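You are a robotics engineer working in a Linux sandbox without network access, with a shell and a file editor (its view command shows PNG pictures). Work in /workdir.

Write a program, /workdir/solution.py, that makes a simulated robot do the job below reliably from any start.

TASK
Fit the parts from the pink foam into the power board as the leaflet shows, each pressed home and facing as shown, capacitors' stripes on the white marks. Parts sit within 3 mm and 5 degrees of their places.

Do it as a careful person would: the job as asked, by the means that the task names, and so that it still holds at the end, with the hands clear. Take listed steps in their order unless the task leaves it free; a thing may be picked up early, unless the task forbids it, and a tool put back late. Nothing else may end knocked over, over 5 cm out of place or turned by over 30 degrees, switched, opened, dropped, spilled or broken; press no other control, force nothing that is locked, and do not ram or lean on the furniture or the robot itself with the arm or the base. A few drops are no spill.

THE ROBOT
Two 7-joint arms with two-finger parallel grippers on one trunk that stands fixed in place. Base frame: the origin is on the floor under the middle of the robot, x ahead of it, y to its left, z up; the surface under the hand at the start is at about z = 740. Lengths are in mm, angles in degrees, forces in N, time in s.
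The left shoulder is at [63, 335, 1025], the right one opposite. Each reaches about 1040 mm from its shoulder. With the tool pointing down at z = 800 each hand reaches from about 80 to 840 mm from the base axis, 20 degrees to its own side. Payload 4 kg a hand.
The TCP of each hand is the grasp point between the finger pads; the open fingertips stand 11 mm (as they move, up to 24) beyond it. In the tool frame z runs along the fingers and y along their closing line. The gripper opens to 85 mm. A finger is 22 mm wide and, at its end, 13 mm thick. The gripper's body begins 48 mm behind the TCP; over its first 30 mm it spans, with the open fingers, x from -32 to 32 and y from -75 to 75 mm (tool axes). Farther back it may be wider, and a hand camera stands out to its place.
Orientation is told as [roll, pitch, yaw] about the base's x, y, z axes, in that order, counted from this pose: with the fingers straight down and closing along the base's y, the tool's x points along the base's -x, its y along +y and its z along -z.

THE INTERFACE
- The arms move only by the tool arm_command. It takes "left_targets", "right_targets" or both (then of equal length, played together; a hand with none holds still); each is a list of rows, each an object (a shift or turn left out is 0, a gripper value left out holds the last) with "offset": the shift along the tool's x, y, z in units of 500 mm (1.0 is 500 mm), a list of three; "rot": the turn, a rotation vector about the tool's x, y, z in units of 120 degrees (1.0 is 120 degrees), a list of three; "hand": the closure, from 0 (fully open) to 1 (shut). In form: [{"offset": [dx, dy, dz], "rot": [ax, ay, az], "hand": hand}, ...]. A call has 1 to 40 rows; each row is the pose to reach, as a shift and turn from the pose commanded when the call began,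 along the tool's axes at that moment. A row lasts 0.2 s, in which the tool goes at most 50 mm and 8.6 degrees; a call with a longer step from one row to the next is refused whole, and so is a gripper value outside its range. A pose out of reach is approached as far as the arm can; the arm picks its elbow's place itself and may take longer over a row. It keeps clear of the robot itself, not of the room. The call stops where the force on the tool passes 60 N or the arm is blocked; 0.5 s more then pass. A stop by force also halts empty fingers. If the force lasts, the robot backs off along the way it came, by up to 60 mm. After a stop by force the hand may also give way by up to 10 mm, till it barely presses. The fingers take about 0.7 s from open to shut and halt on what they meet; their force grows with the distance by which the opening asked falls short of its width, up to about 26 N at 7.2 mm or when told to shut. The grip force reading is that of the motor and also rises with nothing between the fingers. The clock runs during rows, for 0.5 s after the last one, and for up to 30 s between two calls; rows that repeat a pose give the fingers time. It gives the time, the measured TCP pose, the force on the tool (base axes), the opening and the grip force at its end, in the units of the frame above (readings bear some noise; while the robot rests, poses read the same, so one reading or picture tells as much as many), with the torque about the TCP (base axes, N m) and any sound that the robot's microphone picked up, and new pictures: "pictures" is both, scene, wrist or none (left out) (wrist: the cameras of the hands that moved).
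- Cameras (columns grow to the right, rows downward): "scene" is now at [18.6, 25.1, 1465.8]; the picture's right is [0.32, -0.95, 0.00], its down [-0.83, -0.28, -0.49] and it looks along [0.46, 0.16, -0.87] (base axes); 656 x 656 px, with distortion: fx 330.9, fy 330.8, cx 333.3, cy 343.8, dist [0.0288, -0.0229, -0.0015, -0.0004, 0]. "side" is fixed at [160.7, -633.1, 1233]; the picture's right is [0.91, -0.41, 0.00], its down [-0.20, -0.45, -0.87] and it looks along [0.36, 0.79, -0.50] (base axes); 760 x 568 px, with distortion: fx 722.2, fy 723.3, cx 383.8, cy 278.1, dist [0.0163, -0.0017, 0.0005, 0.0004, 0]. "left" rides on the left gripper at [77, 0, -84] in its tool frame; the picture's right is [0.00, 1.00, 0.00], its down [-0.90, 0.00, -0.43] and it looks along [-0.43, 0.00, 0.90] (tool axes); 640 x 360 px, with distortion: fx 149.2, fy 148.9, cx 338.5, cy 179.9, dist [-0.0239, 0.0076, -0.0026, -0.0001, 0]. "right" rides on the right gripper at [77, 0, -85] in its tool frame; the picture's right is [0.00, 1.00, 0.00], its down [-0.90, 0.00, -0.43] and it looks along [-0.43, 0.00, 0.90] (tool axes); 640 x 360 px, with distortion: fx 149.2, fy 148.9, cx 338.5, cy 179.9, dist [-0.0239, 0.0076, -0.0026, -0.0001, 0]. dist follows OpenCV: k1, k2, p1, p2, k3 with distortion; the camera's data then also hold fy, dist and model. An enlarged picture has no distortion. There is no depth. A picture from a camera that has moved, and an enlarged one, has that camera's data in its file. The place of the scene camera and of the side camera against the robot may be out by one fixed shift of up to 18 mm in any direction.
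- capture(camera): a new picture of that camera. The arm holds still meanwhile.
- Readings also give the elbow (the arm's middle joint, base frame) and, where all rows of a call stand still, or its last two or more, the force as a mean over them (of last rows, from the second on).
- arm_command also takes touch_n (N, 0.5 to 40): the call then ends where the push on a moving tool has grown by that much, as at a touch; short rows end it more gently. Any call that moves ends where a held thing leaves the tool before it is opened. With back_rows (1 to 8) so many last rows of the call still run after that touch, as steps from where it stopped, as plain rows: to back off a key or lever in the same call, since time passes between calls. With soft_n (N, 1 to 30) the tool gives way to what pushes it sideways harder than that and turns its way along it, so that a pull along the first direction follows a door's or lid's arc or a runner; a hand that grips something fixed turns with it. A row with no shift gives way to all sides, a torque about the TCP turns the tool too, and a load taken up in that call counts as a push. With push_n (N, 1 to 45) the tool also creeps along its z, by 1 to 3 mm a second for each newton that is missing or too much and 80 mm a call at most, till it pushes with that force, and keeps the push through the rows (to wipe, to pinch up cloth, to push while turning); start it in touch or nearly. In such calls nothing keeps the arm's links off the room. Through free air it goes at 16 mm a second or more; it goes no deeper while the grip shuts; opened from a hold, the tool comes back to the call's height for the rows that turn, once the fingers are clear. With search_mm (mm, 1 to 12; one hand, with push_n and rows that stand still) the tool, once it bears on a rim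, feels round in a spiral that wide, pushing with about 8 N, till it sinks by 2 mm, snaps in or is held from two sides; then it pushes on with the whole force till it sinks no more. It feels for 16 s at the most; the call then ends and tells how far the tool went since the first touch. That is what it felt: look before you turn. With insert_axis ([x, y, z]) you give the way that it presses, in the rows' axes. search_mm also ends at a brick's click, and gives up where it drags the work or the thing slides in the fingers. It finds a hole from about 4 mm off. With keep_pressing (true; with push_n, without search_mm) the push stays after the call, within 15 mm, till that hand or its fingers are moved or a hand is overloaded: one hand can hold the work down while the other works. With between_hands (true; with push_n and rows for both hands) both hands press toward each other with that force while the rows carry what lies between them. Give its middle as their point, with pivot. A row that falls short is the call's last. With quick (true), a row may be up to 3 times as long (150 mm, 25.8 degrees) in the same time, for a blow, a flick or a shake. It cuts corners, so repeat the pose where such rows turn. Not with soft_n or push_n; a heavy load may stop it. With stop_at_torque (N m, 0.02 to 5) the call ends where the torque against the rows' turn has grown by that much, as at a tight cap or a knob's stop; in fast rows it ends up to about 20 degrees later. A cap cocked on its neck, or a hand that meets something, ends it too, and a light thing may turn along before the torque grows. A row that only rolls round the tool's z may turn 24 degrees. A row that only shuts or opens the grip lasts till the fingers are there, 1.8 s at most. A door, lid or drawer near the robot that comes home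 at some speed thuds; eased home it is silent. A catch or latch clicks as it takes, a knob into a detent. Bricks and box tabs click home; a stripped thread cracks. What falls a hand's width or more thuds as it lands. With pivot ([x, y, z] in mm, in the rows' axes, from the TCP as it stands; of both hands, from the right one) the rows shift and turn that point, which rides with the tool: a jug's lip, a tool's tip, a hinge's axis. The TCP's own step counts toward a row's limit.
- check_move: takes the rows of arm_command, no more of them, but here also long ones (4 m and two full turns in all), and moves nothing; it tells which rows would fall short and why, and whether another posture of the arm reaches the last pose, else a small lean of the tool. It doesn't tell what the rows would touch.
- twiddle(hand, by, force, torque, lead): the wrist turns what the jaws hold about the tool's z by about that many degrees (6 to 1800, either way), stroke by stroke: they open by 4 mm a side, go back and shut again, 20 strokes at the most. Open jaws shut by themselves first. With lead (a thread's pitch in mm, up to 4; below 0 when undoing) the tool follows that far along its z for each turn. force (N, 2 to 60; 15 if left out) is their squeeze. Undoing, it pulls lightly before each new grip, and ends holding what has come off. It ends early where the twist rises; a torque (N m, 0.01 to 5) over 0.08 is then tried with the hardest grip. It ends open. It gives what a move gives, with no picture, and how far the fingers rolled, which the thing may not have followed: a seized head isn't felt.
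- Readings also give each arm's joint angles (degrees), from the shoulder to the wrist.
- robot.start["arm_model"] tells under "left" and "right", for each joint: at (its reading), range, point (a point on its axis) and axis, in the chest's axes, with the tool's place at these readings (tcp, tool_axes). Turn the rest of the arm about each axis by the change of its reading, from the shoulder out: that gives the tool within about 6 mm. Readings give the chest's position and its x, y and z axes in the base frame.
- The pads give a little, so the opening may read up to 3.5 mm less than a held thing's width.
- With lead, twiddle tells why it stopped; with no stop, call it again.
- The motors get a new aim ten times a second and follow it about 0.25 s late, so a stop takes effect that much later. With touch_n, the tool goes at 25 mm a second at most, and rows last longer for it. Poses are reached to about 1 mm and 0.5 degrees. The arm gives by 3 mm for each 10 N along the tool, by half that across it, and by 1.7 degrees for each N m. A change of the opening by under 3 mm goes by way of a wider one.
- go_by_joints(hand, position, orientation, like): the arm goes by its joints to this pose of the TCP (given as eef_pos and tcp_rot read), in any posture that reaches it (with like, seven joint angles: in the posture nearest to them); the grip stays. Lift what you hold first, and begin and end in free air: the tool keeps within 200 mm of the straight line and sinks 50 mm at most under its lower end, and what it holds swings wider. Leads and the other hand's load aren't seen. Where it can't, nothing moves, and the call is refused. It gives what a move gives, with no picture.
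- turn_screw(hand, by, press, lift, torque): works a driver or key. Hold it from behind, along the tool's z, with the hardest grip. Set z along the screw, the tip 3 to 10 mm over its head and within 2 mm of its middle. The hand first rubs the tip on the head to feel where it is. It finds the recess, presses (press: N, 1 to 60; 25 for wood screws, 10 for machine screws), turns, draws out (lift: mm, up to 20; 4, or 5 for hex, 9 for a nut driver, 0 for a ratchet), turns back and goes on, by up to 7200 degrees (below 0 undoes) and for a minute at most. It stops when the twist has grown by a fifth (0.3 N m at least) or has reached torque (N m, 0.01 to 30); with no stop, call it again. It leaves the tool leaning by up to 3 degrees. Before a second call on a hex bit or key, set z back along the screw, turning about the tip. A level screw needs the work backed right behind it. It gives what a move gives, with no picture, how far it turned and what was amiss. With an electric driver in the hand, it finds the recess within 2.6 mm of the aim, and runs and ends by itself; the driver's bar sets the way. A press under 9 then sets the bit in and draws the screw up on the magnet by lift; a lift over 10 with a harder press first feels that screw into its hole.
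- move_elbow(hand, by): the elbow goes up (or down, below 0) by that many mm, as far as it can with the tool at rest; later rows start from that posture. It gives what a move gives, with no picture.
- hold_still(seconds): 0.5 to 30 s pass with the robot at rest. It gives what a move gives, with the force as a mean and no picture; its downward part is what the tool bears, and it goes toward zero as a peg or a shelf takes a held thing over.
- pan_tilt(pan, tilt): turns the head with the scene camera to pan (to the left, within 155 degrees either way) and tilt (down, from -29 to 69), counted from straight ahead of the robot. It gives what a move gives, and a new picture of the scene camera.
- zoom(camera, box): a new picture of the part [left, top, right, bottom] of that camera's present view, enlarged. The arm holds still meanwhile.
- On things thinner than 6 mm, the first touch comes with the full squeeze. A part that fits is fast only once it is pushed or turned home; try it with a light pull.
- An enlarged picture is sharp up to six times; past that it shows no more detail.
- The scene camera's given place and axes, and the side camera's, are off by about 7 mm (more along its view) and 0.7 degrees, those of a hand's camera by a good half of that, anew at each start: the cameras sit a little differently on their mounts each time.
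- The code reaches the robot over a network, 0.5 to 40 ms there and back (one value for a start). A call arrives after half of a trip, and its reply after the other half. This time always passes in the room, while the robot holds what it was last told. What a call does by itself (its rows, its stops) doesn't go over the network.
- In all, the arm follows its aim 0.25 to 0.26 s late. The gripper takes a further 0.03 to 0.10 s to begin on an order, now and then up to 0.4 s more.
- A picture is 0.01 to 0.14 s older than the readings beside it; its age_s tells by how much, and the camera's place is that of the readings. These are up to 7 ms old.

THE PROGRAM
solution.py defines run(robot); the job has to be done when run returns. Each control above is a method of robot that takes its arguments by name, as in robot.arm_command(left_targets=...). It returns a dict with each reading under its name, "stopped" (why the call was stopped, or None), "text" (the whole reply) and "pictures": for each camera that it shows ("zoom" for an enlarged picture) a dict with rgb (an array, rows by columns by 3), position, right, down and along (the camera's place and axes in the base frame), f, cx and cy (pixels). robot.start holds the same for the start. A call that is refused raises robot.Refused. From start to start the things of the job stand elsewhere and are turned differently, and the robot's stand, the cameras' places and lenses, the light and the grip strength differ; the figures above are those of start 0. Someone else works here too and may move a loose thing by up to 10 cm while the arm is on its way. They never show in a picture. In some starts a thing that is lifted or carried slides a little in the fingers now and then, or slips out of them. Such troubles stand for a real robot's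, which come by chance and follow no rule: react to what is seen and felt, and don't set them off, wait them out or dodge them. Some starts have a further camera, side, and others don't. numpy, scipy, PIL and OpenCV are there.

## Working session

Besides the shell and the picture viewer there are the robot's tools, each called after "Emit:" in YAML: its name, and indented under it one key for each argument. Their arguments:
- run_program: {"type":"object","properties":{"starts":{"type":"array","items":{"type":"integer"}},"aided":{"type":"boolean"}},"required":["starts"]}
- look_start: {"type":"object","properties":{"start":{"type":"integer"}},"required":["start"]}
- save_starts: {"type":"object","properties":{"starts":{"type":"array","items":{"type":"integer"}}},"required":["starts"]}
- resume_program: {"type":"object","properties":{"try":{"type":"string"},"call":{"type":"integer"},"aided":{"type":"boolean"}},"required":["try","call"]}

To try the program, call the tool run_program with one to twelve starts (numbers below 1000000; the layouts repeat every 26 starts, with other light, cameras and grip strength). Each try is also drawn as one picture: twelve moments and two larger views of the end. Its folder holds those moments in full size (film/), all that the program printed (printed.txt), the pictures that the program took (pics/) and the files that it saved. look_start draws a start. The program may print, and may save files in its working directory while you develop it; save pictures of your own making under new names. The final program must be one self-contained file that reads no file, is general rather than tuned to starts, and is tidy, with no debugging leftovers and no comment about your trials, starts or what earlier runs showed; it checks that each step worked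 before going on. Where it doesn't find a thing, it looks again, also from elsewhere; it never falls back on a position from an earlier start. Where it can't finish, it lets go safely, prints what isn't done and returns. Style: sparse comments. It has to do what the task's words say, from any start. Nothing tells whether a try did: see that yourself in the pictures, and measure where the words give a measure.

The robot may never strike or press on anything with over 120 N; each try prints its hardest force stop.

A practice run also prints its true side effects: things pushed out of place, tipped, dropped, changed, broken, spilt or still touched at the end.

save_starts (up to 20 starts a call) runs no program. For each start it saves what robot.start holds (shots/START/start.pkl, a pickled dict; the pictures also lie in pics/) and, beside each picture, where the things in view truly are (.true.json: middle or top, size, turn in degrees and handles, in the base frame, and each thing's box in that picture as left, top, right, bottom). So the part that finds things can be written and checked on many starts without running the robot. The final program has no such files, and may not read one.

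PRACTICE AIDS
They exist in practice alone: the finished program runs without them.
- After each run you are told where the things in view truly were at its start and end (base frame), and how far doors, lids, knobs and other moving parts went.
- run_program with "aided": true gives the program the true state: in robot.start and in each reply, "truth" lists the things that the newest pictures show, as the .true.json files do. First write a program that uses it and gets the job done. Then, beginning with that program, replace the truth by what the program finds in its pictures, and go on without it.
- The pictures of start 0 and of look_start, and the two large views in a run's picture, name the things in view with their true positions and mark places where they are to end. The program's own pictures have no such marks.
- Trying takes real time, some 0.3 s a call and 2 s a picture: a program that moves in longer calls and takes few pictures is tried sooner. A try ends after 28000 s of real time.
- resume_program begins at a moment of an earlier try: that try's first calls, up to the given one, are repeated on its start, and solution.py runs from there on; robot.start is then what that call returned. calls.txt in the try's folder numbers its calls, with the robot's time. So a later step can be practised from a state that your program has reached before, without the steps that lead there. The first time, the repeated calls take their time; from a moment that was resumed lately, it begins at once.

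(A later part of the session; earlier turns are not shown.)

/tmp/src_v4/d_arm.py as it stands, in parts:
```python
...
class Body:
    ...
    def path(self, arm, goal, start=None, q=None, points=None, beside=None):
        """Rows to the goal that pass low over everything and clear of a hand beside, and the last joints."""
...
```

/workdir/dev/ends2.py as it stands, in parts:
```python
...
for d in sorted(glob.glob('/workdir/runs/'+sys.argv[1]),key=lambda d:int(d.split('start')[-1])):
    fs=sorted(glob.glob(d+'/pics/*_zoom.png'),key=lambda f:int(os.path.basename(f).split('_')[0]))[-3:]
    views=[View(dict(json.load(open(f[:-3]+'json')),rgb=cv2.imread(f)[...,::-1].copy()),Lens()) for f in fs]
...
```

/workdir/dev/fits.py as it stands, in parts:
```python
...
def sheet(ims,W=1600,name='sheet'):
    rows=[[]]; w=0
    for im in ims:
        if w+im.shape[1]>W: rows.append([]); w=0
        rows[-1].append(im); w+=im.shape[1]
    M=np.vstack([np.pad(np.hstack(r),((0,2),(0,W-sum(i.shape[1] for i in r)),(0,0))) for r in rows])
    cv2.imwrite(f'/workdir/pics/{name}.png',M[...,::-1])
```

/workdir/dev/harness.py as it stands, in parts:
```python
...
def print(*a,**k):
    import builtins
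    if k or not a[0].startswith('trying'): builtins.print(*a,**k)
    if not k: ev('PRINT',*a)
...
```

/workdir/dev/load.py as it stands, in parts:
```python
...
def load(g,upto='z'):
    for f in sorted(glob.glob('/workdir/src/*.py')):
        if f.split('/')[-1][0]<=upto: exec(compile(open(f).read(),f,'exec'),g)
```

```bash
cd /workdir && ls runs/048_start402/pics | grep png | tail -4; dev/py - <<'E' 2>&1 | tail -3
E
python3 - <<'E'
import glob,cv2,numpy as np
fs=sorted(glob.glob('/workdir/runs/048_start402/pics/*zoom*.png'))[-3:]
ims=[cv2.imread(f) for f in fs]
h=500
ims=[cv2.resize(i,(int(i.shape[1]*h/i.shape[0]),h)) for i in ims]
cv2.imwrite('/workdir/pics/t.png',np.hstack(ims))
E
wc -l runs/048_start405/calls.txt; head -c 600 runs/048_start405/calls.txt
```

```text
983_zoom.png
994_zoom.png
995_zoom.png
998_zoom.png
1478 runs/048_start405/calls.txt
1 2.4 s arm_command
2 4.6 s move_elbow
3 6.5 s arm_command
4 6.5 s zoom
5 6.5 s zoom
6 6.5 s zoom
7 6.5 s zoom
8 8.1 s arm_command
9 8.1 s zoom
10 8.1 s zoom
11 8.1 s zoom
12 8.1 s zoom
13 10.2 s arm_command
14 10.2 s zoom
15 10.2 s zoom
16 10.2 s zoom
17 10.2 s zoom
18 11.8 s arm_command
19 11.8 s zoom
20 11.8 s zoom
21 11.8 s zoom
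22 11.8 s zoom
23 15.8 s arm_command
24 18.9 s arm_command
25 18.9 s zoom
26 18.9 s zoom
27 18.9 s zoom
28 18.9 s zoom
29 20.7 s arm_command
30 20.7 s zoom
31 20.7 s zoom
32 20.7 s zoom
33 20.7 s zoom
34 25.4 s arm_command
35 29.9 s arm_command
36 32.0 s arm_comman
```

View /workdir/pics/t.png

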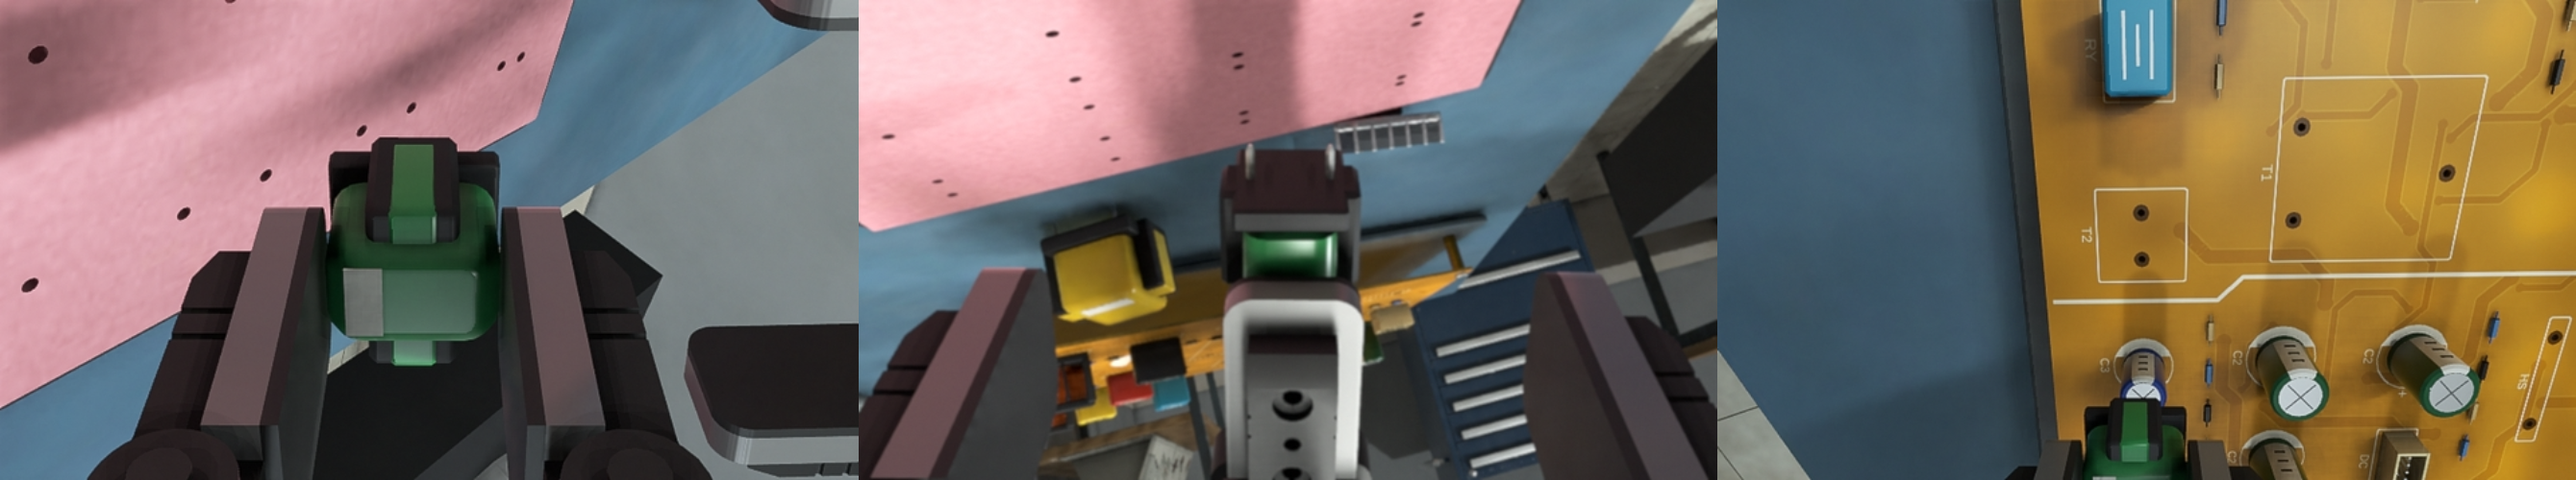

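```bash
cd /workdir && python3 - <<'E'
import glob,cv2,numpy as np,os
fs=sorted(glob.glob('/workdir/runs/048_start402/pics/*zoom*.png'),key=lambda f:int(os.path.basename(f).split('_')[0]))[-4:]
print(fs)
ims=[cv2.imread(f) for f in fs]
h=330
ims=[cv2.resize(i,(600,h)) for i in ims]
cv2.imwrite('/workdir/pics/t.png',np.vstack([np.hstack(ims[:2]),np.hstack(ims[2:])]))
E
ls runs/048_start405; ls runs/048_start405/film; cat dev/spot.py | head -40
```

```text
['/workdir/runs/048_start402/pics/1221_zoom.png', '/workdir/runs/048_start402/pics/1224_zoom.png', '/workdir/runs/048_start402/pics/1226_zoom.png', '/workdir/runs/048_start402/pics/1228_zoom.png']
calls.txt
film
film.png
pics
printed.txt
solution.py
00_0s.png
01_56s.png
02_123s.png
03_205s.png
04_327s.png
05_505s.png
06_699s.png
07_906s.png
08_1116s.png
09_1378s.png
10_1696s.png
11_2049s.png
"""Crops of a place from the zoom pictures of a run: spot.py run x y z first last [max]"""
import sys,glob,json,os; import load; load.load(globals())
d='/workdir/runs/'+sys.argv[1]; P=np.array(sys.argv[2:5],float); a,b=map(int,sys.argv[5:7]); most=int(sys.argv[7]) if len(sys.argv)>7 else 24
reach=float(sys.argv[8]) if len(sys.argv)>8 else 45
tiles=[]
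for f in sorted(glob.glob(d+'/pics/*_zoom.json'),key=lambda f:int(os.path.basename(f).split('_')[0])):
    n=int(os.path.basename(f).split('_')[0])
    if not a<=n<=b: continue
    j=json.load(open(f)); q=P-j['position']; z=q@j['along']
    if z<40: continue
    u,v=j['cx']+j['f']*(q@j['right'])/z,j['cy']+j['f']*(q@j['down'])/z
    if not(10<u<630 and 10<v<350): continue
    tiles.append((n,f,u,v,j['f']*reach/z,z))
tiles=[tiles[k] for k in np.unique(np.linspace(0,len(tiles)-1,most).astype(int))]
out=[]
for n,f,u,v,r,z in tiles:
    im=cv2.imread(f[:-4]+'png'); s=120/r
    t=cv2.warpAffine(im,np.array([[s,0,120-s*u],[0,s,120-s*v]]),(240,240),flags=cv2.INTER_CUBIC)
    cv2.putText(t,'%d d%.0f'%(n,z),(3,14),0,.5,(255,255,255),1); out.append(t)
while len(out)%6: out.append(out[0]*0)
cv2.imwrite('/workdir/pics/t.png',np.vstack([np.hstack(out[k:k+6]) for k in range(0,len(out),6)]))
```

View /workdir/pics/t.png

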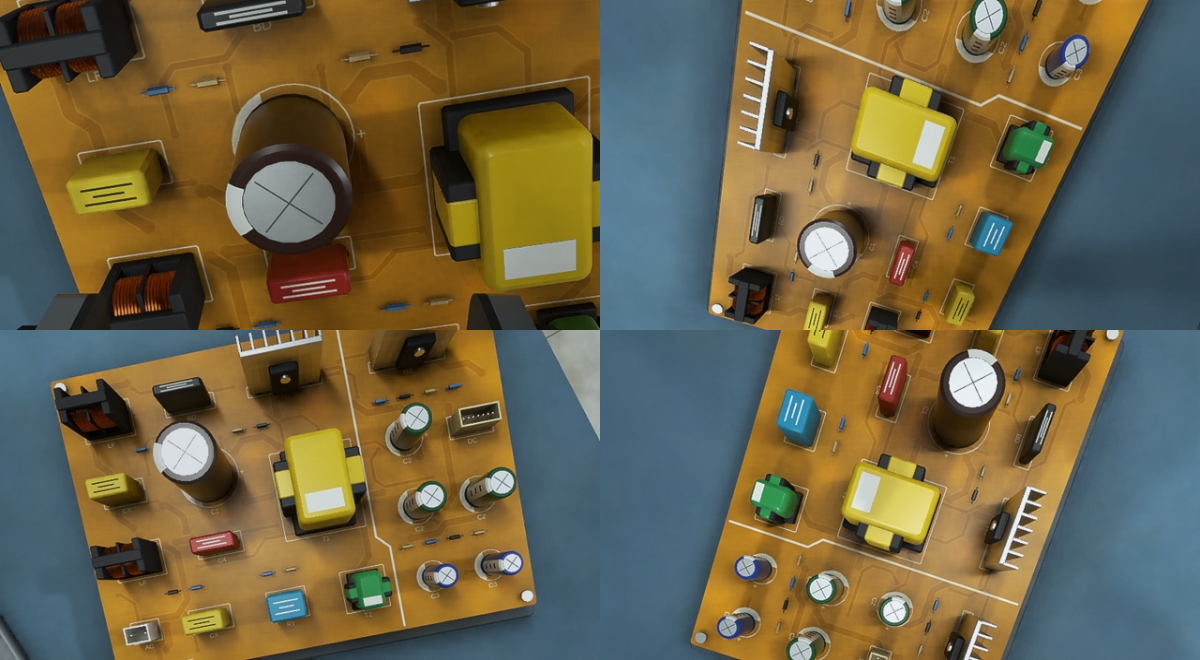

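View /workdir/runs/048_start405/film.png

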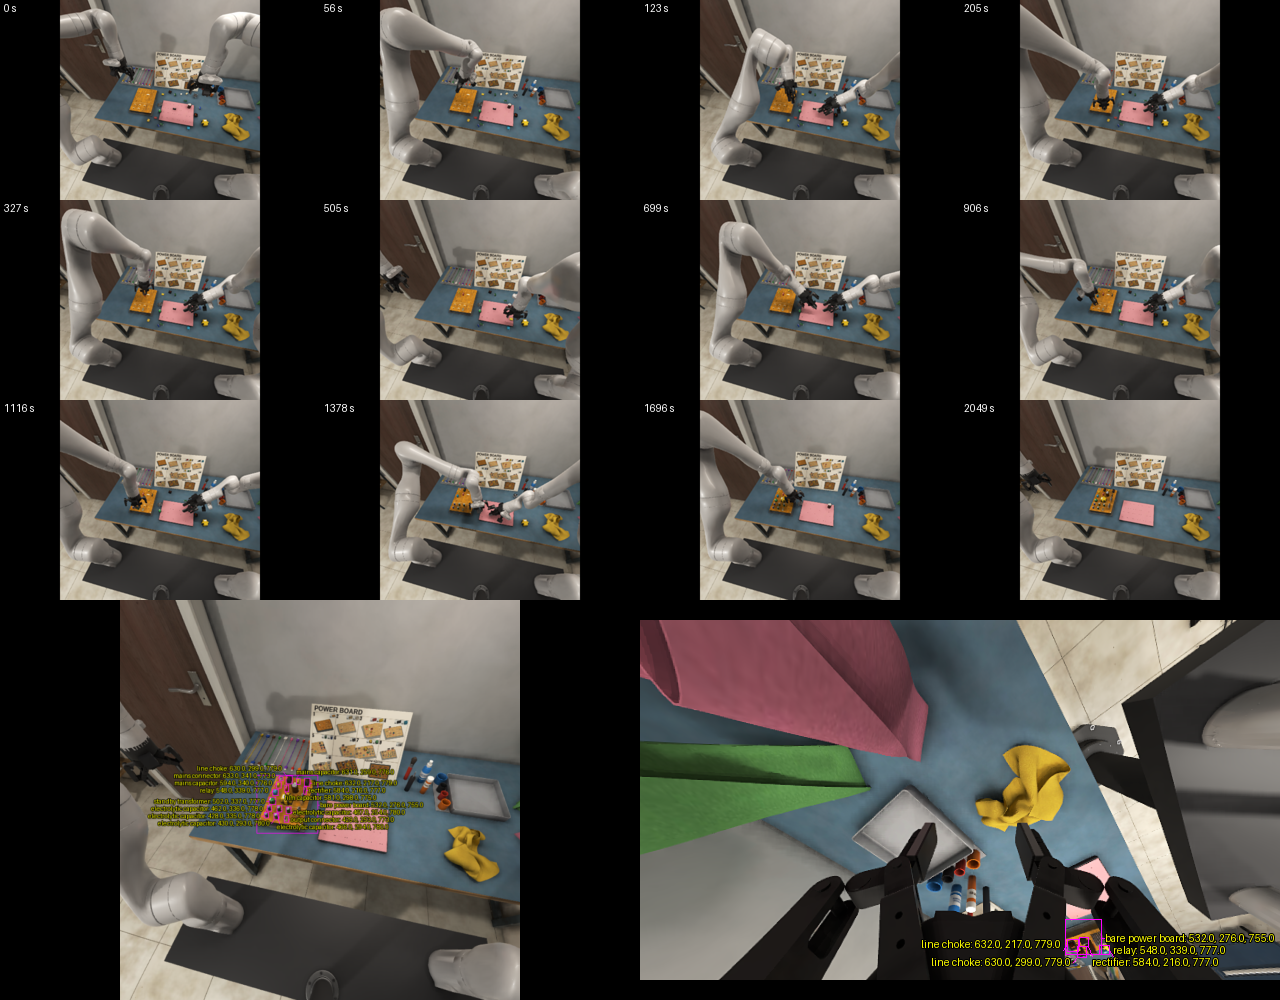

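```bash
cd /workdir && cat src/f_job.py
```

```text
# ---------------------------------------------------------------- the job

SURVEY = {'right': [(40, -250), (-140, -250), (-140, -20), (40, -20)], 'left': [(40, 200), (-140, 200), (-40, 450)]}
CALIBRATION = [(0, 0, 230, 0), (0, -25, 190, 90), (60, 22, 220, -50), (120, 0, 230, 0), (180, 20, 220, -50),
               (90, -25, 190, 90)]
INSPECTION = [(60, 75, 75), (60, -75, 75), (0, 0, 70)]
SLACK = 0.45


class Job(Body):
    def __init__(self, robot):
        super().__init__(robot)
        self.doubted, self.tugged, self.troubles = set(), [], 0
        # The last three come from pictures that show too little to compute with.
        self.mishaps = Trouble, robot.Refused, ValueError, IndexError, cv2.error

    def ranked(self, options):
        """Options by their cost. After troubles they are shuffled a little, so that a failure is not repeated."""
        options = sorted(options, key=lambda option: option[0])
        ranks = np.arange(len(options)) + 2 * self.troubles * RANDOM.random(len(options))
        return [options[k][1:] for k in np.argsort(ranks)]

    # Finding things

    def find_foam(self, picture):
        for pan, tilt in ((0, 60), (25, 55), (-25, 55), (0, 40), (0, 68)):
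            foam = picture and find_face([View(picture, Lens())], pinkish, self.bench.table + FOAM_RISE)
            if foam:
                return foam
            for arm in self.arms:
                self.park(arm)
            picture = self.robot.pan_tilt(pan=pan, tilt=tilt)['pictures']['scene']
        raise Trouble('the pink foam was not found')

    def vantage(self, arm, eye, yaw=0, pitch=0):
        """Brings a camera to a place, or as near as the arm gets."""
        pose = upright(np.zeros(3), yaw, pitch)
        inward, skyline = unit((arm.chain.shoulder - eye) * [1, 1, 0]), self.bench.skyline()
        for pull, more in itertools.product(range(0, 300, 30), (0, 15, -15)):
            goal = Pose(R=turn(Z, more) @ pose.R)
            goal.p = eye + pull * inward - goal.R @ arm.mount.p
            if self.bench.headroom(goal(self.outline(arm)), skyline) > 0:
                rows, _ = self.path(arm, goal)
                if rows:
                    self.play(arm, rows, 85)
                    return True
        return False

    def circle(self, arm, centre, stands):
        self.park(self.other(arm))
        views = [self.look(arm, centre, 2.6) for yaw, pitch, height, back in stands
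                 if self.vantage(arm, centre + height * Z - back * turn(Z, arm.sign * yaw) @ X, arm.sign * yaw, pitch)]
        if not views:
            raise Trouble(f'the {arm.side} camera found no place to look from')
        return views

    def overview(self, shift):
        views = []
        for arm in (self.right, self.left):
            self.park(self.other(arm))
            for place in SURVEY[arm.side]:
                if self.vantage(arm, self.bench.foam.p + (*place, 300 - FOAM_RISE) + shift):
                    views.append(self.look_wide(arm))
        if not views:
            raise Trouble('the cameras found no place to look from')
        return views

    def prepare(self, first):
        """Finds the foam and the board, calibrates the cameras on their holes and finds the parts."""
        bench = self.bench
        bench.foam, bench.foam_size = self.find_foam(first and self.robot.start['pictures']['scene'])
        for arm in self.arms:
            if first and arm.twisted():
                self.untwist(arm)
        views = self.overview(np.zeros(3) if first else RANDOM.uniform((-60, -60, 0), (40, 150, 40)))
        board = find_face(views, orange, bench.table + BOARD_RISE)
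        if not board:
            raise Trouble('the board was not found')
        bench.set_board(board[0])
        close = {}
        for arm, face, ground in ((self.left, bench.board, printed_board), (self.right, bench.foam, pinkish)):
            close[arm] = self.circle(arm, face.p, CALIBRATION)
            face.p[2] = calibrate(close[arm] + [view for view in views if view.lens is arm.lens], face.p, ground)
        bench.table = (bench.foam.p[2] - FOAM_RISE + bench.board.p[2] - BOARD_RISE) / 2
        bench.place_board(close[self.left], 180)
        self.take_stock(views)

    def take_stock(self, views):
        bench = self.bench
        bench.foam, bench.foam_size = find_face(views, pinkish, bench.foam.p[2]) or (bench.foam, bench.foam_size)
        bench.set_board(bench.board)
        survey = Survey(bench, views)
        survey.map_obstacles()
        survey.find_parts()
        survey.map_obstacles()

    def search_again(self):
        """Looks over the whole bench anew, from somewhat elsewhere."""
        bench, views = self.bench, self.overview(RANDOM.uniform((-40, -60, -50), (20, 60, 0)))
        seen, size = find_face(views, orange, bench.board.p[2]) or (bench.board, BOARD_SIZE)
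        twist = wrap(2 * heading(bench.board.R.T @ seen.R[:, np.argmax(size)])) / 2
        moved = np.allclose(sorted(size), sorted(BOARD_SIZE), atol=12) and \
            (abs(twist) > 2 or np.linalg.norm(seen.p - bench.board.p) > 4)
        if moved:
            bench.board = Pose(seen.p, turn(Z, twist) @ bench.board.R)
        self.take_stock(views)
        if moved:
            bench.place_board(self.circle(self.left, bench.board.p, CALIBRATION[::2]), 6)

    def inspect(self, part, preferred):
        """Looks at a loose part from near by, and improves its pose and those of its neighbours."""
        spot, skyline, points = part.middle, self.bench.skyline(), hand_points(60)
        stands = itertools.product(self.arms, (0, 20, -20, 35), range(-180, 180, 30))
        for arm, tilt, yaw in self.ranked((abs(tilt) + abs(yaw) / 20 + 25 * (arm is not preferred), arm, tilt, yaw)
                                          for arm, tilt, yaw in stands):
            R = turn(unit(np.cross(spot - arm.chain.shoulder, Z)), tilt) @ turn(Z, yaw) @ levelled(arm.aim).R
            poses = [Pose(spot - R @ offset, R) for offset in INSPECTION]
            lacks = [max(-self.bench.headroom(pose(points), skyline), 0) for pose in poses]
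            poses = [pose.moved(lack * Z) for pose, lack in zip(poses, lacks)]
            if max(lacks) < 45 and all(arm.reaches(pose, 225) for pose in poses):
                rows, q = self.path(arm, poses[0], points=points)
                if rows and arm.route(poses[1:], poses[0], q)[0]:
                    break
        else:
            self.forget(part, 'is out of reach')
        self.park(self.other(arm))
        views = []
        for pose in poses:
            self.travel(arm, pose, 60)
            views.append(self.look(arm, spot))
        self.raise_elbow(arm)
        self.recognise(part, views)

    def forget(self, part, why):
        self.bench.phantoms.append((part.kind, part.middle))
        self.bench.loose.remove(part)
        raise Lost(f'the {part.kind.name} {why}')

    def recognise(self, part, views):
        bench, kind = self.bench, part.kind
        for other in bench.loose:
            if other is not part and np.linalg.norm(other.middle - part.middle) < kind.radius + other.kind.radius + 25:
                sights = bench.sights(other.kind, views, other.middle, without=other)
                if len(sights) > 1:
                    pose, score = refine(other.kind, sights, other.pose)
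                    other.pose = pose if score > 0.15 else other.pose
        centre, best = part.middle, (0,)
        twins = [other for other in bench.parts if other is not part and other.kind is kind]
        for spot in [centre] + [centre + turn(Z, a) @ (14 * X) for a in range(0, 360, 60)]:
            sights = bench.sights(kind, views, spot, without=part)
            if sights and best[0] < 0.25:
                guesses = [refine(kind, sights, pose) for pose in (part.pose, bench.search(kind, sights, spot))]
                pose, score, _ = settle(kind, sights, max(guesses, key=lambda guess: guess[1])[0])
                score *= bench.rests(Part(kind, pose)) ** (4 / (2 + self.troubles))
                if score > best[0] and not any(map(Part(kind, pose).overlaps, twins)):
                    best = score, pose
        if best[0] < 0.15:
            self.forget(part, 'is not where it was seen')
        part.score, part.pose = best[0], bench.unsunk(kind, best[1])

    # Planning

    def takers(self, index):
        """The arms that can seat a part in a slot, with how awkward that is."""
        spot = self.bench.slot(index).p
        return {arm: arm.strain(spot) + (arm is self.right) / 2 for arm in self.arms
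                if arm.reaches(upright(spot + 30 * Z, 0)) and arm.reaches(upright(spot + 90 * Z, 0))}

    def plan(self, part, index=None):
        """The best grasp that an arm can make, or None. Without a slot, the part is only to be moved."""
        takers = {} if index is None else self.takers(index)
        hands = {'fit': takers, 'give': {self.other(arm): cost for arm, cost in takers.items()},
                 'move': {arm: arm.strain(part.middle) / 10 for arm in self.arms}}
        plugged, stubborn, inward = self.bench.plugged(part), self.stubborn(part), (self.bench.foam.p - part.middle)[1]

        def clumsy(arm, R):
            return 4 * plugged * (arm.sign * inward > 50) + 6 * stubborn * abs(R[:, 1] @ part.pose.R[:, 0])

        options = [(cost + more + clumsy(arm, R) + 0.2 * self.troubles * RANDOM.random(), role, arm, R)
                   for R in orientations(part) for role, cost in roles(part, R)
                   for arm, more in hands[role].items() if arm.reaches(Pose(part.middle, R).along(-HOVER * Z))]
        obstacles, relief, best = self.bench.obstacles(part), self.bench.relief(part), None
        for cost, role, arm, R in sorted(options, key=lambda option: option[0]):
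            if best and cost >= best.cost:
                break
            poor, *place = place_fingers(part, R, role, obstacles)
            if place and self.bench.headroom(place[0](hand_points(place[2], np.s_[9:])), relief) > 8:
                cost += poor + 2.5 * sum(gap < 8 and twist < 20 for gap, twist in map(place[0].gap, part.failed))
                grasp = Grasp(arm, role, part, *place, cost)
                if (not best or cost < best.cost) and self.feasible(grasp, index):
                    best = grasp
        return best

    def feasible(self, grasp, index):
        arm = grasp.arm
        rows, q = self.path(arm, grasp.hover, points=hand_points(max(grasp.opening, arm.width)))
        if rows and arm.route([grasp.pose, grasp.pose.moved((HOVER - 10) * Z)], grasp.hover, q)[0]:
            return grasp.role != 'fit' or bool(self.seat_poses(arm, index, grasp.hold, grasp.opening, grasp.hover, q))
        return False

    def seat_poses(self, arm, index, hold, opening, start=None, q=None):
        """The poses of a hand that seat its part, the best first. An upright hand has room over any slot."""
        bench, found = self.bench, []
        for spin in (0,) if SLOTS[index][0].faces else (0, 180):
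            goal = bench.slot(index) @ Pose(R=turn(Z, spin)) @ hold.inv()
            points = goal(hand_points(opening, step=4))
            if bench.headroom(points, bench.relief(unknown=angle(goal.R[:, 2], -Z) > 12)) > 0:
                rows, end = self.path(arm, goal.moved(HOVER * Z), start, q)
                if rows and arm.route([goal], rows[-1], end)[0]:
                    cramped = bench.headroom(points, bench.relief()) < 0
                    found.append((len(rows) + max(abs(end[6]) - 150, 0) * 3 + 30 * cramped, goal))
        return [goal for _, goal in sorted(found, key=lambda item: item[0])]

    def first_reached(self, arm, options, allowed=lambda goal: True):
        """Of some poses with their costs, the cheapest that an arm can come down to."""
        other = self.other(arm)
        for goal, in self.ranked(options):
            if arm.reaches(goal) and arm.reaches(goal.along(-HOVER * Z)) and allowed(goal):
                rows, q = self.path(arm, goal.moved(HOVER * Z), beside=other.aim)
                if rows and arm.route([goal], rows[-1], q)[0] and \
                        cdist(arm.chain.links(q), other.chain.links(other.q)).min() > 120:
                    return goal
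        return None

    def stations(self):
        """Turns of the two hands' common frame over the foam, with the place where they meet."""
        places = itertools.product((15, 0, 30, -15), (-15, -70, 40))
        return self.ranked((k, turn(Y, lean), self.bench.foam.p + shift * X) for k, (lean, shift) in enumerate(places))

    def clearance(self, centre, clouds):
        """How far a meeting of the hands must be raised."""
        return max(-self.bench.headroom(np.vstack(clouds), self.bench.skyline()), self.bench.table + 70 - centre[2]) + 5

    # Handling

    def pick(self, grasp):
        arm, part, bench = grasp.arm, grasp.part, self.bench
        self.park(self.other(arm))
        self.travel(arm, grasp.hover, grasp.opening)
        sights = bench.sights(part.kind, [self.look(arm, part.middle)], part.middle, without=part)
        goal, doubt = grasp.pose, (0.7, 0.7, 0.7, 2, 2, 2)
        part.failed.append(goal)
        if not sights or refine(part.kind, sights, part.pose, doubt, bands=(1.4, 0.8))[1] < 0.3 * part.score:
            raise Trouble(f'the {part.kind.name} has moved')
        depth = fingertip(grasp.width) - grasp.hold(part.kind.skin)[:, 2].min()
        self.line(arm, goal.along(-(depth + 5) * Z))
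        self.trim(arm, goal.along(-(depth + 5) * Z), 0.7)
        short = self.creep(arm, goal)
        if short > 2.5:
            raise Trouble(f'a finger met something beside the {part.kind.name}')
        if short:
            self.line(arm, arm.aim.along(-0.7 * Z))
        else:
            self.trim(arm, goal, 0.7)
        hold = arm.pose.inv() @ part.pose
        self.grip(arm, 0)
        if abs(arm.width - grasp.width + 0.5) > 2.5:
            self.grip(arm, grasp.opening)
            raise Trouble(f'the fingers did not close on the {part.kind.name} as planned')
        self.loosen(arm, part)
        bench.loose.remove(part)
        arm.load, arm.hold = part, seated(part.kind, hold, arm.width)
        self.line(arm, Pose(arm.aim.p * [1, 1, 0] + (goal.p[2] + HOVER - 10) * Z, arm.aim.R))

    def pull(self, arm, part):
        """How much more than a part's weight a hand bears."""
        return -self.note(self.robot.hold_still(seconds=2))[arm.side + '_mean force'][2] - part.kind.weight

    def stubborn(self, part):
        """Whether a part still stands in the foam where it was pulled at before."""
        return self.bench.plugged(part) and count_near(self.tugged, part.kind, part.middle, 30) > 0

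    def loosen(self, arm, part):
        """Lifts a gripped part a little. If it clings, the other hand holds the foam while it is drawn out."""
        start, way, helper = arm.aim, part.pose.R[:, 2], self.other(arm)
        if not self.bench.plugged(part):
            self.line(arm, start.moved(6 * Z), step=3)
            if self.pull(arm, part) < SLACK:
< truncated lines 281-398 >
...lse:
            raise Trouble(f'the {part.kind.name} can be neither gripped nor drawn')
        part.failed.append(start)
        self.travel(arm, start.moved(HOVER * Z), 0)
        self.line(arm, start.moved(8 * Z))
        self.trim(arm, start.moved(8 * Z), 0.7)
        self.creep(arm, start.moved(-3 * Z), 2.5)
        self.line(arm, arm.aim.along(STROKE * Y), step=3, push_n=3)
        part.pose = part.pose.moved(0.7 * STROKE * start.R[:, 1])
        self.line(arm, arm.aim.moved(HOVER * Z))

    def measure(self, arm, trust):
        """Fits the pose of the load in the hand, from both hands' cameras, with some trust in what is known of it."""
        kind, pose = arm.load.kind, arm.pose @ arm.hold
        centre = pose(kind.middle)
        sights = [Sight(self.look(eye, centre, 5), kind, centre) for eye in self.arms]
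        axes = np.c_[np.cross(arm.pose.R[:, 1], pose.R[:, 2]), arm.pose.R[:, 1], pose.R[:, 2]]
        spread, options = np.array([2.5, 0.5, 2.5, 1, 6, 1]), dict(trust=trust, axes=axes, least_shown=0.4)
        spread[3::2] = (2, 10) if kind.rolls else (1, 1)
        fit = settle(kind, sights, pose, False, spread=spread, **options)
        if fit[1] < 0.2:
            fit = max(fit, settle(kind, sights, pose, True, spread=2 * spread, **options), key=lambda fit: fit[1])
        if fit[1] < 0.1:
            raise Trouble(f'the {kind.name} was not recognised in the hand')
        arm.hold = arm.pose.inv() @ fit[0]

    def meeting(self, giver, index):
        """Poses of both hands for a hand-over, and the side of the taker's camera."""
        taker, kind, hold = self.other(giver), giver.load.kind, giver.hold
        apart = angle(hold.R[:, 2], -Z)
        for (lean, centre), share in itertools.product(self.stations(), (0.5, 0.35, 0.65)):
            R = lean @ turn(X, taker.sign * share * apart) @ upright(centre, taker.sign * 90).R
            give = Pose(centre - R @ hold(kind.middle), R)
            for side in (1, -1):
                take, width = taking(kind, give @ hold, give.R[:, 1], side)
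                rise = self.clearance(centre, [give(self.outline(giver)), take(hand_points(width + 10))]) * Z
                ready = take.moved(rise).along(-HOVER * Z)
                rows, q = self.path(taker, ready, points=hand_points(60), beside=give.moved(rise))
                if rows and taker.chain.room(q) > 12 and self.can_stand(giver, give.moved(rise)) and \
                        self.seat_poses(taker, index, take.inv() @ give @ hold, width + 6, ready, q):
                    return give.moved(rise), ready, side
        raise Trouble(f'there is no way to hand the {kind.name} over')

    def can_stand(self, arm, pose, beside=None):
        rows, q = self.path(arm, pose, points=self.outline(arm, 0 if arm.load else 60), beside=beside)
        return bool(rows) and arm.chain.room(q) > 12

    def hand_over(self, giver, index):
        taker, part = self.other(giver), giver.load
        give, ready, side = self.meeting(giver, index)
        self.travel(giver, give)
        self.travel(taker, ready, 60)
        self.measure(giver, 0.03)
        pose = giver.pose @ giver.hold
        take, width = taking(part.kind, pose, giver.pose.R[:, 1], side)
        pads = pose.inv()(giver.pose([(x, 0, fingertip(giver.width)) for x in (-PAD, PAD)]))
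        free = part.kind.height - pads[:, 2].max()
        if free < 5 or angle(pose.R[:, 2], -giver.pose.R[:, 2]) < 70:
            raise Trouble(f'the {part.kind.name} sits badly in the hand')
        take = take.along(min(free - part.kind.lip + 0.3, 0) * Z)
        near = take.along(-(part.kind.lip + 3) * Z)
        self.line(taker, near, width + 10)
        self.trim(taker, near, 0.7)
        if self.creep(taker, take) > 2:
            raise Trouble(f'the taking hand met something beside the {part.kind.name}')
        self.trim(taker, take, 0.5)
        self.grip(taker, 0)
        if abs(taker.width - width + 0.5) > 2.5:
            self.grip(taker, width + 10)
            raise Trouble(f'the taking hand did not close on the {part.kind.name} as planned')
        taker.load, taker.hold, giver.load = part, seated(part.kind, taker.pose.inv() @ pose, taker.width), None
        self.grip(giver, giver.width + 14)
        self.line(giver, giver.aim.along(-HOVER * Z))
        self.grip(giver, 60)

    def present(self, arm):
        """Shows a hand's load to the other hand's camera."""
        other, kind, hold = self.other(arm), arm.load.kind, arm.hold
        self.park(other)
        for (lean, centre), yaw in itertools.product(self.stations(), (180, 0)):
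            R = lean @ turn(X, -45 * arm.sign) @ upright(centre, yaw).R
            show = Pose(centre - R @ hold(kind.middle), R)
            R = lean @ turn(X, 45 * arm.sign) @ upright(centre, 90 * arm.sign).R
            watch = Pose(centre, R).along((8, 0, -45 - kind.radius))
            rise = self.clearance(centre, [show(self.outline(arm)), watch(hand_points(60))]) * Z
            if self.can_stand(arm, show.moved(rise)) and self.can_stand(other, watch.moved(rise), show.moved(rise)):
                self.travel(arm, show.moved(rise))
                return self.travel(other, watch.moved(rise), 60)
        raise Trouble(f'there is no way to show the {kind.name} to the other hand')

    def check_holes(self, index, view):
        """Shifts the board to where its empty holes are seen. Tells whether they were."""
        bench, spot = self.bench, self.bench.slot(index).p
        holes = bench.board(bench.empty_holes())
        dots = view.on_level(find_dots(view, spot, printed_board), spot[2])
        shift, count = best_shift(holes[np.linalg.norm(holes - spot, axis=1) < 60, :2], dots[:, :2], 3, 0.8)
        if count >= 2:
            bench.set_board(bench.board.moved((*shift, 0)))
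        return count >= 2

    def insert(self, arm, index):
        """Sets the load's pins in their holes and pushes. Tells whether the part went in."""
        bench, kind = self.bench, arm.load.kind
        self.line(arm, arm.aim.along(-25 * Z))
        if arm is self.right:
            self.park(self.left)
        goals = self.seat_poses(arm, index, arm.hold, arm.width + 6)
        if not goals:
            self.park(arm)
            goals = self.seat_poses(arm, index, arm.hold, arm.width + 6)
        if not goals:
            raise Trouble(f'there is no way to seat the {kind.name}')
        seat = bench.board.inv() @ goals[0]
        hover, aside = goals[0].moved(HOVER * Z), 25 + kind.radius / 2
        stands = (hover.moved(levelled(hover).R @ shift)
                  for shift in ((-aside, 0, -5), (0, aside, -5), (0, -aside, -5), (0, 0, -60)))
        self.travel(arm, next((stand for stand in stands if self.path(arm, stand)[0]), hover))
        if not self.check_holes(index, self.look(arm, bench.slot(index).p, 3)) and index not in self.doubted:
            self.doubted.add(index)
            raise Lost(f'the holes for the {kind.name} are not where they were seen')
        goal = bench.board @ seat
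        self.travel(arm, goal.moved(HOVER * Z))
        self.line(arm, goal.moved((PIN + 12) * Z))
        if self.creep(arm, goal.moved((PIN + 2.5) * Z)) < 1.5:
            self.trim(arm, goal.moved((PIN + 2.5) * Z), 0.3)
            reply = self.play(arm, [arm.aim] * 3, push_n=15, search_mm=3, insert_axis=(-arm.aim.R[2]).tolist())
            miss = arm.pose.p - goal.p
            if np.linalg.norm(miss[:2]) < 3.5 and miss[2] < (4 if 'snap' in reply['text'] else 1.5):
                return True
        self.line(arm, arm.aim.moved(HOVER * Z), step=10)
        return False

    def press(self, arm, index):
        """Lets go of the part, presses it home and checks how it stands."""
        bench, part = self.bench, arm.load
        kind, slot, arm.load = part.kind, bench.slot(index), None
        part.pose, bench.fitted[index] = slot, part
        self.grip(arm, arm.width + 6)
        self.line(arm, arm.aim.along(-22 * Z))
        top = Pose(slot((0, 0, kind.height + fingertip(0))), levelled(arm.aim).R)
        self.line(arm, top.moved(9 * Z), 0)
        self.grip(arm, 0)
        self.creep(arm, top.moved(-9 * Z), 12)
        proud = arm.pose.p[2] - top.p[2]
        self.line(arm, top.moved(HOVER * Z), 60)
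        if not -4.5 < proud < 1.8 or kind.faces and self.faces_wrong(arm, part):
            bench.loose.append(bench.fitted.pop(index))
            raise Trouble(f'the {kind.name} does not sit as it should')

    def faces_wrong(self, arm, part):
        """Whether two looks agree that a fitted part is turned the wrong way round."""
        views = []
        for shift in (0, -50):
            self.line(arm, arm.aim.along(shift * X))
            views.append(self.look(arm, part.middle, 5))
            sights = self.bench.sights(part.kind, views, part.middle, without=part)
            pose, _, margin = settle(part.kind, sights, part.pose, False, 0.02, (1, 1, 1, 1, 1, 3), part.pose.R)
            if differ(part.kind, pose, part.pose) < 90 or margin < 0.01:
                return False
        part.pose = pose
        return True

    # The order of the work

    def choose(self, index):
        """The part to handle next for a slot: one that is in the way there, else one that belongs there."""
        bench, kind = self.bench, SLOTS[index][0]
        room = bench.slot(index)(kind.skin[::5])
        parts = [part for part in bench.loose if part.hull.distance(room).min() < 14] or \
            [part for part in bench.loose if part.kind is kind]
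        if not parts:
            bench.phantoms = [phantom for phantom in bench.phantoms if phantom[0] is not kind]
            raise Lost(f'no {kind.name} was found')
        return min(parts, key=lambda part: 0.3 * len(part.failed) - part.score)

    def fetch(self, index):
        """One try at bringing a part, held by its top, before both cameras. Gives the arm that holds it, if any."""
        for part in [part for part in self.bench.loose if not part.score]:
            self.inspect(part, min(self.arms, key=lambda arm: arm.strain(part.middle)))
        part, takers = self.choose(index), self.takers(index)
        if not takers:
            raise Lost('the board is out of reach')
        if len(part.failed) > 4:
            self.forget(part, 'could not be taken')
        taker = min(takers, key=takers.get)
        self.inspect(part, taker if part.pose.R[2, 2] > 0.8 else self.other(taker))
        grasp = self.plan(part, index if part.kind is SLOTS[index][0] else None) or self.make_room(part)
        if grasp is None:
            return self.drag(part)
        self.pick(grasp)
        if grasp.role == 'move':
            return self.put_down(grasp.arm)
        if grasp.role == 'give':
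            self.hand_over(grasp.arm, index)
            return self.other(grasp.arm)
        self.present(grasp.arm)
        return grasp.arm

    def make_room(self, part):
        """A grasp that takes a neighbour of the part away, or None."""
        gap = lambda other: part.hull.distance(other.pose(other.kind.skin[::5])).min()
        for other in sorted((other for other in self.bench.loose if other is not part and gap(other) < 16), key=gap):
            if len(other.failed) < 2 and self.plan(other):
                self.inspect(other, self.right)
                return self.plan(other)
        return None

    def fit(self, index):
        arm = self.fetch(index)
        for trust in (0.06, 0.01, 0) if arm else ():
            self.measure(arm, trust)
            if self.insert(arm, index):
                self.press(arm, index)
                self.troubles = 0
                return
            self.present(arm)
        if arm:
            raise Trouble(f'the {SLOTS[index][0].name} did not go into its holes')

    def let_go(self):
        """Backs the hands off, and lays down what they hold."""
        skyline, together = self.bench.skyline(), np.linalg.norm(self.left.aim.p - self.right.aim.p) < 130
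        for arm in sorted(self.arms, key=lambda arm: arm.load is not None):
            if not arm.load:
                self.grip(arm, max(arm.opening, arm.width + 6))
            if together or self.bench.headroom(arm.aim(self.outline(arm)), skyline) < 0:
                self.line(arm, arm.aim.along(-HOVER * Z), touch_n=25)
        for arm in self.arms:
            if arm.load:
                self.put_down(arm)

    def finish_step(self, indices):
        """Fits the parts of one step of the leaflet, and clears up after each trouble."""
        troubled = lost = False
        for _ in range(20 + 5 * len(indices)):
            left = [index for index in indices if index not in self.bench.fitted]
            if not left:
                return
            try:
                if troubled:
                    self.let_go()
                if lost:
                    self.search_again()
                troubled = lost = False
                self.fit(left[self.troubles // 4 % len(left)])
            except self.mishaps as trouble:
                print('trying again:', trouble)
                self.troubles, troubled = self.troubles + 1, True
                lost = lost or isinstance(trouble, Lost) or self.troubles % 3 == 0
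        raise Trouble('a step of the leaflet could not be finished')

    def seen_in_place(self, part, views):
        sights = self.bench.sights(part.kind, views, part.middle, without=part)
        return not sights or refine(part.kind, sights, part.pose, np.ones(6), bands=(1.4, 0.8))[1] > -0.03

    def review(self):
        """Looks over the board, and strikes what is not in its place off the list of fitted parts."""
        bench, views = self.bench, self.circle(self.left, self.bench.board.p, CALIBRATION[::2])
        bench.fitted = {index: part for index, part in bench.fitted.items() if self.seen_in_place(part, views)}

    def work(self):
        for attempt in range(4):
            try:
                self.prepare(attempt == 0)
                break
            except self.mishaps as trouble:
                print('looking again:', trouble)
        else:
            raise Trouble('the things of the job were not found')
        for _ in range(2):
            for indices in ORDER:
                self.finish_step(indices)
            self.review()
            if len(self.bench.fitted) == len(SLOTS):
                break

    def stand_back(self):
        for action in (self.let_go, lambda: self.park(self.left), lambda: self.park(self.right)):
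            try:
                action()
            except self.mishaps as trouble:
                print('while standing back:', trouble)


def run(robot):
    job = Job(robot)
    try:
        job.work()
    except job.mishaps as trouble:
        print('stopped:', trouble)
    finally:
        job.stand_back()
    missing = [kind.name for index, (kind, _) in enumerate(SLOTS) if index not in job.bench.fitted]
    print('not fitted: ' + ', '.join(missing) if missing else 'all parts are fitted')
```

```bash
cd /workdir && sed -n 275,402p src/f_job.py; cat > dev/sheet.py <<'E'
"""Contact sheet: sheet.py run first last [max]"""
import sys,glob,os,json,cv2,numpy as np
d='/workdir/runs/'+sys.argv[1]; a,b=map(int,sys.argv[2:4]); most=int(sys.argv[4]) if len(sys.argv)>4 else 48
fs=[(int(os.path.basename(f).split('_')[0]),f) for f in glob.glob(d+'/pics/*_zoom.png')]
fs=sorted(x for x in fs if a<=x[0]<=b)
fs=[fs[k] for k in np.unique(np.linspace(0,len(fs)-1,most).astype(int))]
out=[]
for n,f in fs:
    t=cv2.resize(cv2.imread(f),(256,144),interpolation=cv2.INTER_AREA); p=json.load(open(f[:-3]+'json'))['position']
    cv2.putText(t,'%d  %d %d %d'%(n,*p),(3,14),0,.45,(255,255,255),1); out.append(t)
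while len(out)%8: out.append(out[0]*0)
cv2.imwrite('/workdir/pics/t.png',np.vstack([np.hstack(out[k:k+8]) for k in range(0,len(out),8)]))
print(len(fs))
E
python3 dev/sheet.py 048_start405 1080 1490 96
```

```text
    def loosen(self, arm, part):
        """Lifts a gripped part a little. If it clings, the other hand holds the foam while it is drawn out."""
        start, way, helper = arm.aim, part.pose.R[:, 2], self.other(arm)
        if not self.bench.plugged(part):
            self.line(arm, start.moved(6 * Z), step=3)
            if self.pull(arm, part) < SLACK:
                return
            self.line(arm, start, step=3)
            way = Z
        way_back, strength = self.hold_foam(helper, part.middle)
        if self.stubborn(part):
            self.pry(arm, part)
        self.tugged.append((part.kind, part.middle))
        if not self.draw_out(arm, part, way, strength):
            self.grip(arm, arm.width + 6)
            raise Trouble(f'the {part.kind.name} sticks fast')
        if way_back:
            self.line(helper, way_back[0])
            self.play(helper, way_back)

    def draw_out(self, arm, part, way, strength):
        """Pulls steadily till a part is free. Gives up where the fingers slide on it."""
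        start, slides, rise = arm.pose.p, 0, np.inf
        for _ in range(120):
            pull = self.pull(arm, part)
            before, rise = rise, (arm.pose.p - start) @ way
            slides += pull > SLACK and (rise > PIN + 1 or rise > before + 1.2 and pull < strength / 2)
            if slides > 2 or arm.width < 3:
                break
            if pull < SLACK and rise > PIN + 2:
                return True
            self.play(arm, [arm.aim.moved(way * (3 if pull < SLACK else np.clip(0.4 * (strength - pull), -1, 2.5)))])
        return False

    def pry(self, arm, part):
        """Tips a gripped part over a bottom edge, step by step as it follows. That draws pins that no pull can."""
        start, width, relief = arm.aim, arm.width, self.bench.relief(part)
        points = hand_points(width)

        def tipped(lean):
            edge = part.pose.p + np.sign(lean) * width / 2 * start.R[:, 1]
            return start.turned(turn(start.R[:, 0], lean), edge).moved(-4 * Z)

        def room(pose):
            gaps = self.bench.headroom(pose(points), relief) + 15, hand_gap(pose(points), self.other(arm).aim, 0)
            return min(gaps) if arm.route([pose])[0] else 0

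        most = max(25, -25, key=lambda lean: room(tipped(lean)))
        for lean in np.linspace(0, most, 6)[1:] if room(tipped(most)) > 8 else ():
            self.line(arm, tipped(lean), step=2, touch_n=25)
            for _ in range(5):
                self.note(self.robot.hold_still(seconds=2))
                if arm.width < width + 1:
                    break
            if arm.force > 30 or arm.width < width - 2:
                break
        self.line(arm, arm.aim.moved((arm.pose.p - arm.aim.p)[2] * Z), step=2, touch_n=40)

    def hold_foam(self, arm, spot):
        """Presses the foam down with shut fingers. Gives the hand's way back, and how hard one may pull at a spot."""
        bench, picker, options = self.bench, self.other(arm), []
        half, points, relief = bench.foam_size / 2, hand_points(0), cv2.dilate(bench.relief(), disc(3))

        def lever(place):
            near, far = (half + np.outer((-1, 1), bench.foam.inv()(point)[:2]) for point in (spot, place))
            return (near / far).max()

        def free(goal):
            return bench.headroom(goal(points), relief) > -0.5 and \
                min(hand_gap(goal(points) + rise * Z, picker.aim, picker.width) for rise in (-14, 0, HOVER)) > 15

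        places = bench.foam([(*(half - 16) * (u, v), 0) for u in np.linspace(-1, 1, 13) for v in np.linspace(-1, 1, 9)])
        for (side, tilt), yaw in itertools.product(((0, 40), (45, 35), (-45, 35), (0, 15)), (0, 90, -90)):
            R = turn(Z, 90 * arm.sign + side) @ turn(Y, tilt) @ upright(spot, yaw).R
            touch = Pose(R=R).along(-fingertip(0) * Z)
            touch = touch.moved(-touch(points)[:, 2].min() * Z)
            options += [(lever(place) + abs(side) / 100 + abs(yaw) / 300, touch.moved(place))
                        for place in places if lever(place) < 6]
        self.grip(arm, 0)
        goal = self.first_reached(arm, options, free)
        if goal is None:
            return None, 1
        way_back = self.travel(arm, goal.moved(HOVER * Z))
        self.line(arm, goal.moved(8 * Z))
        self.creep(arm, goal.moved(-6 * Z))
        self.line(arm, arm.aim.moved(-7 * Z), step=3, touch_n=35)
        return way_back, min(1 + 0.8 * arm.force / lever(goal(fingertip(0) * Z)), 8)

    def put_down(self, arm):
        """Lays the load on a free spot."""
        bench, part, hold = self.bench, arm.load, arm.hold
        self.park(self.other(arm))
        down, points, relief, options = resting(part.kind, hold), self.outline(arm), bench.relief(), []
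        level = np.degrees(np.arctan2(down[0], down[2]))
        spots, pitches = bench.free_spots(arm.chain.shoulder), np.linspace(0, np.clip(level, -45, 45), 5)
        for (cost, spot), pitch, yaw in itertools.product(spots, pitches, range(-180, 180, 30)):
            R = turn(Z, yaw) @ levelled(arm.aim).R @ turn(Y, -pitch)
            goal = Pose(spot - R @ hold(part.kind.middle), R)
            goal = goal.moved(-bench.headroom(goal(points), relief) * Z)
            drop = goal(hold(part.kind.skin))[:, 2].min() - spot[2]
            options.append((cost / 4 + drop + abs(pitch - level) / 4 + abs(yaw) / 90, goal))
        goal = self.first_reached(arm, options)
        if goal is None:
            raise Trouble(f'there is no place to put the {part.kind.name} down')
        self.travel(arm, goal.moved(HOVER * Z))
        self.line(arm, goal.moved(8 * Z))
        self.creep(arm, goal.moved(-4 * Z), 3)
        self.line(arm, arm.aim.moved(0.6 * Z))
        part.pose, part.failed, arm.load = arm.pose @ hold, [], None
        bench.loose.append(part)
        self.line(arm, arm.aim, arm.width + 4)
        self.grip(arm, arm.width + 10)
        self.line(arm, arm.aim.along(-HOVER * Z))

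    def drag(self, part):
        """Draws a part that no grasp can take into the open."""
        options = [(cost + 10 * sum(gap < 8 and twist < 20 for gap, twist in map(start.gap, part.failed)), start)
                   for cost, start in drags(self.bench, part)]
        for arm in sorted(self.arms, key=lambda arm: arm.strain(part.middle)):
            self.park(self.other(arm))
            start = self.first_reached(arm, options)
            if start:
                break
        else:
            raise Trouble(f'the {part.kind.name} can be neither gripped nor drawn')
        part.failed.append(start)
        self.travel(arm, start.moved(HOVER * Z), 0)
        self.line(arm, start.moved(8 * Z))
96
```

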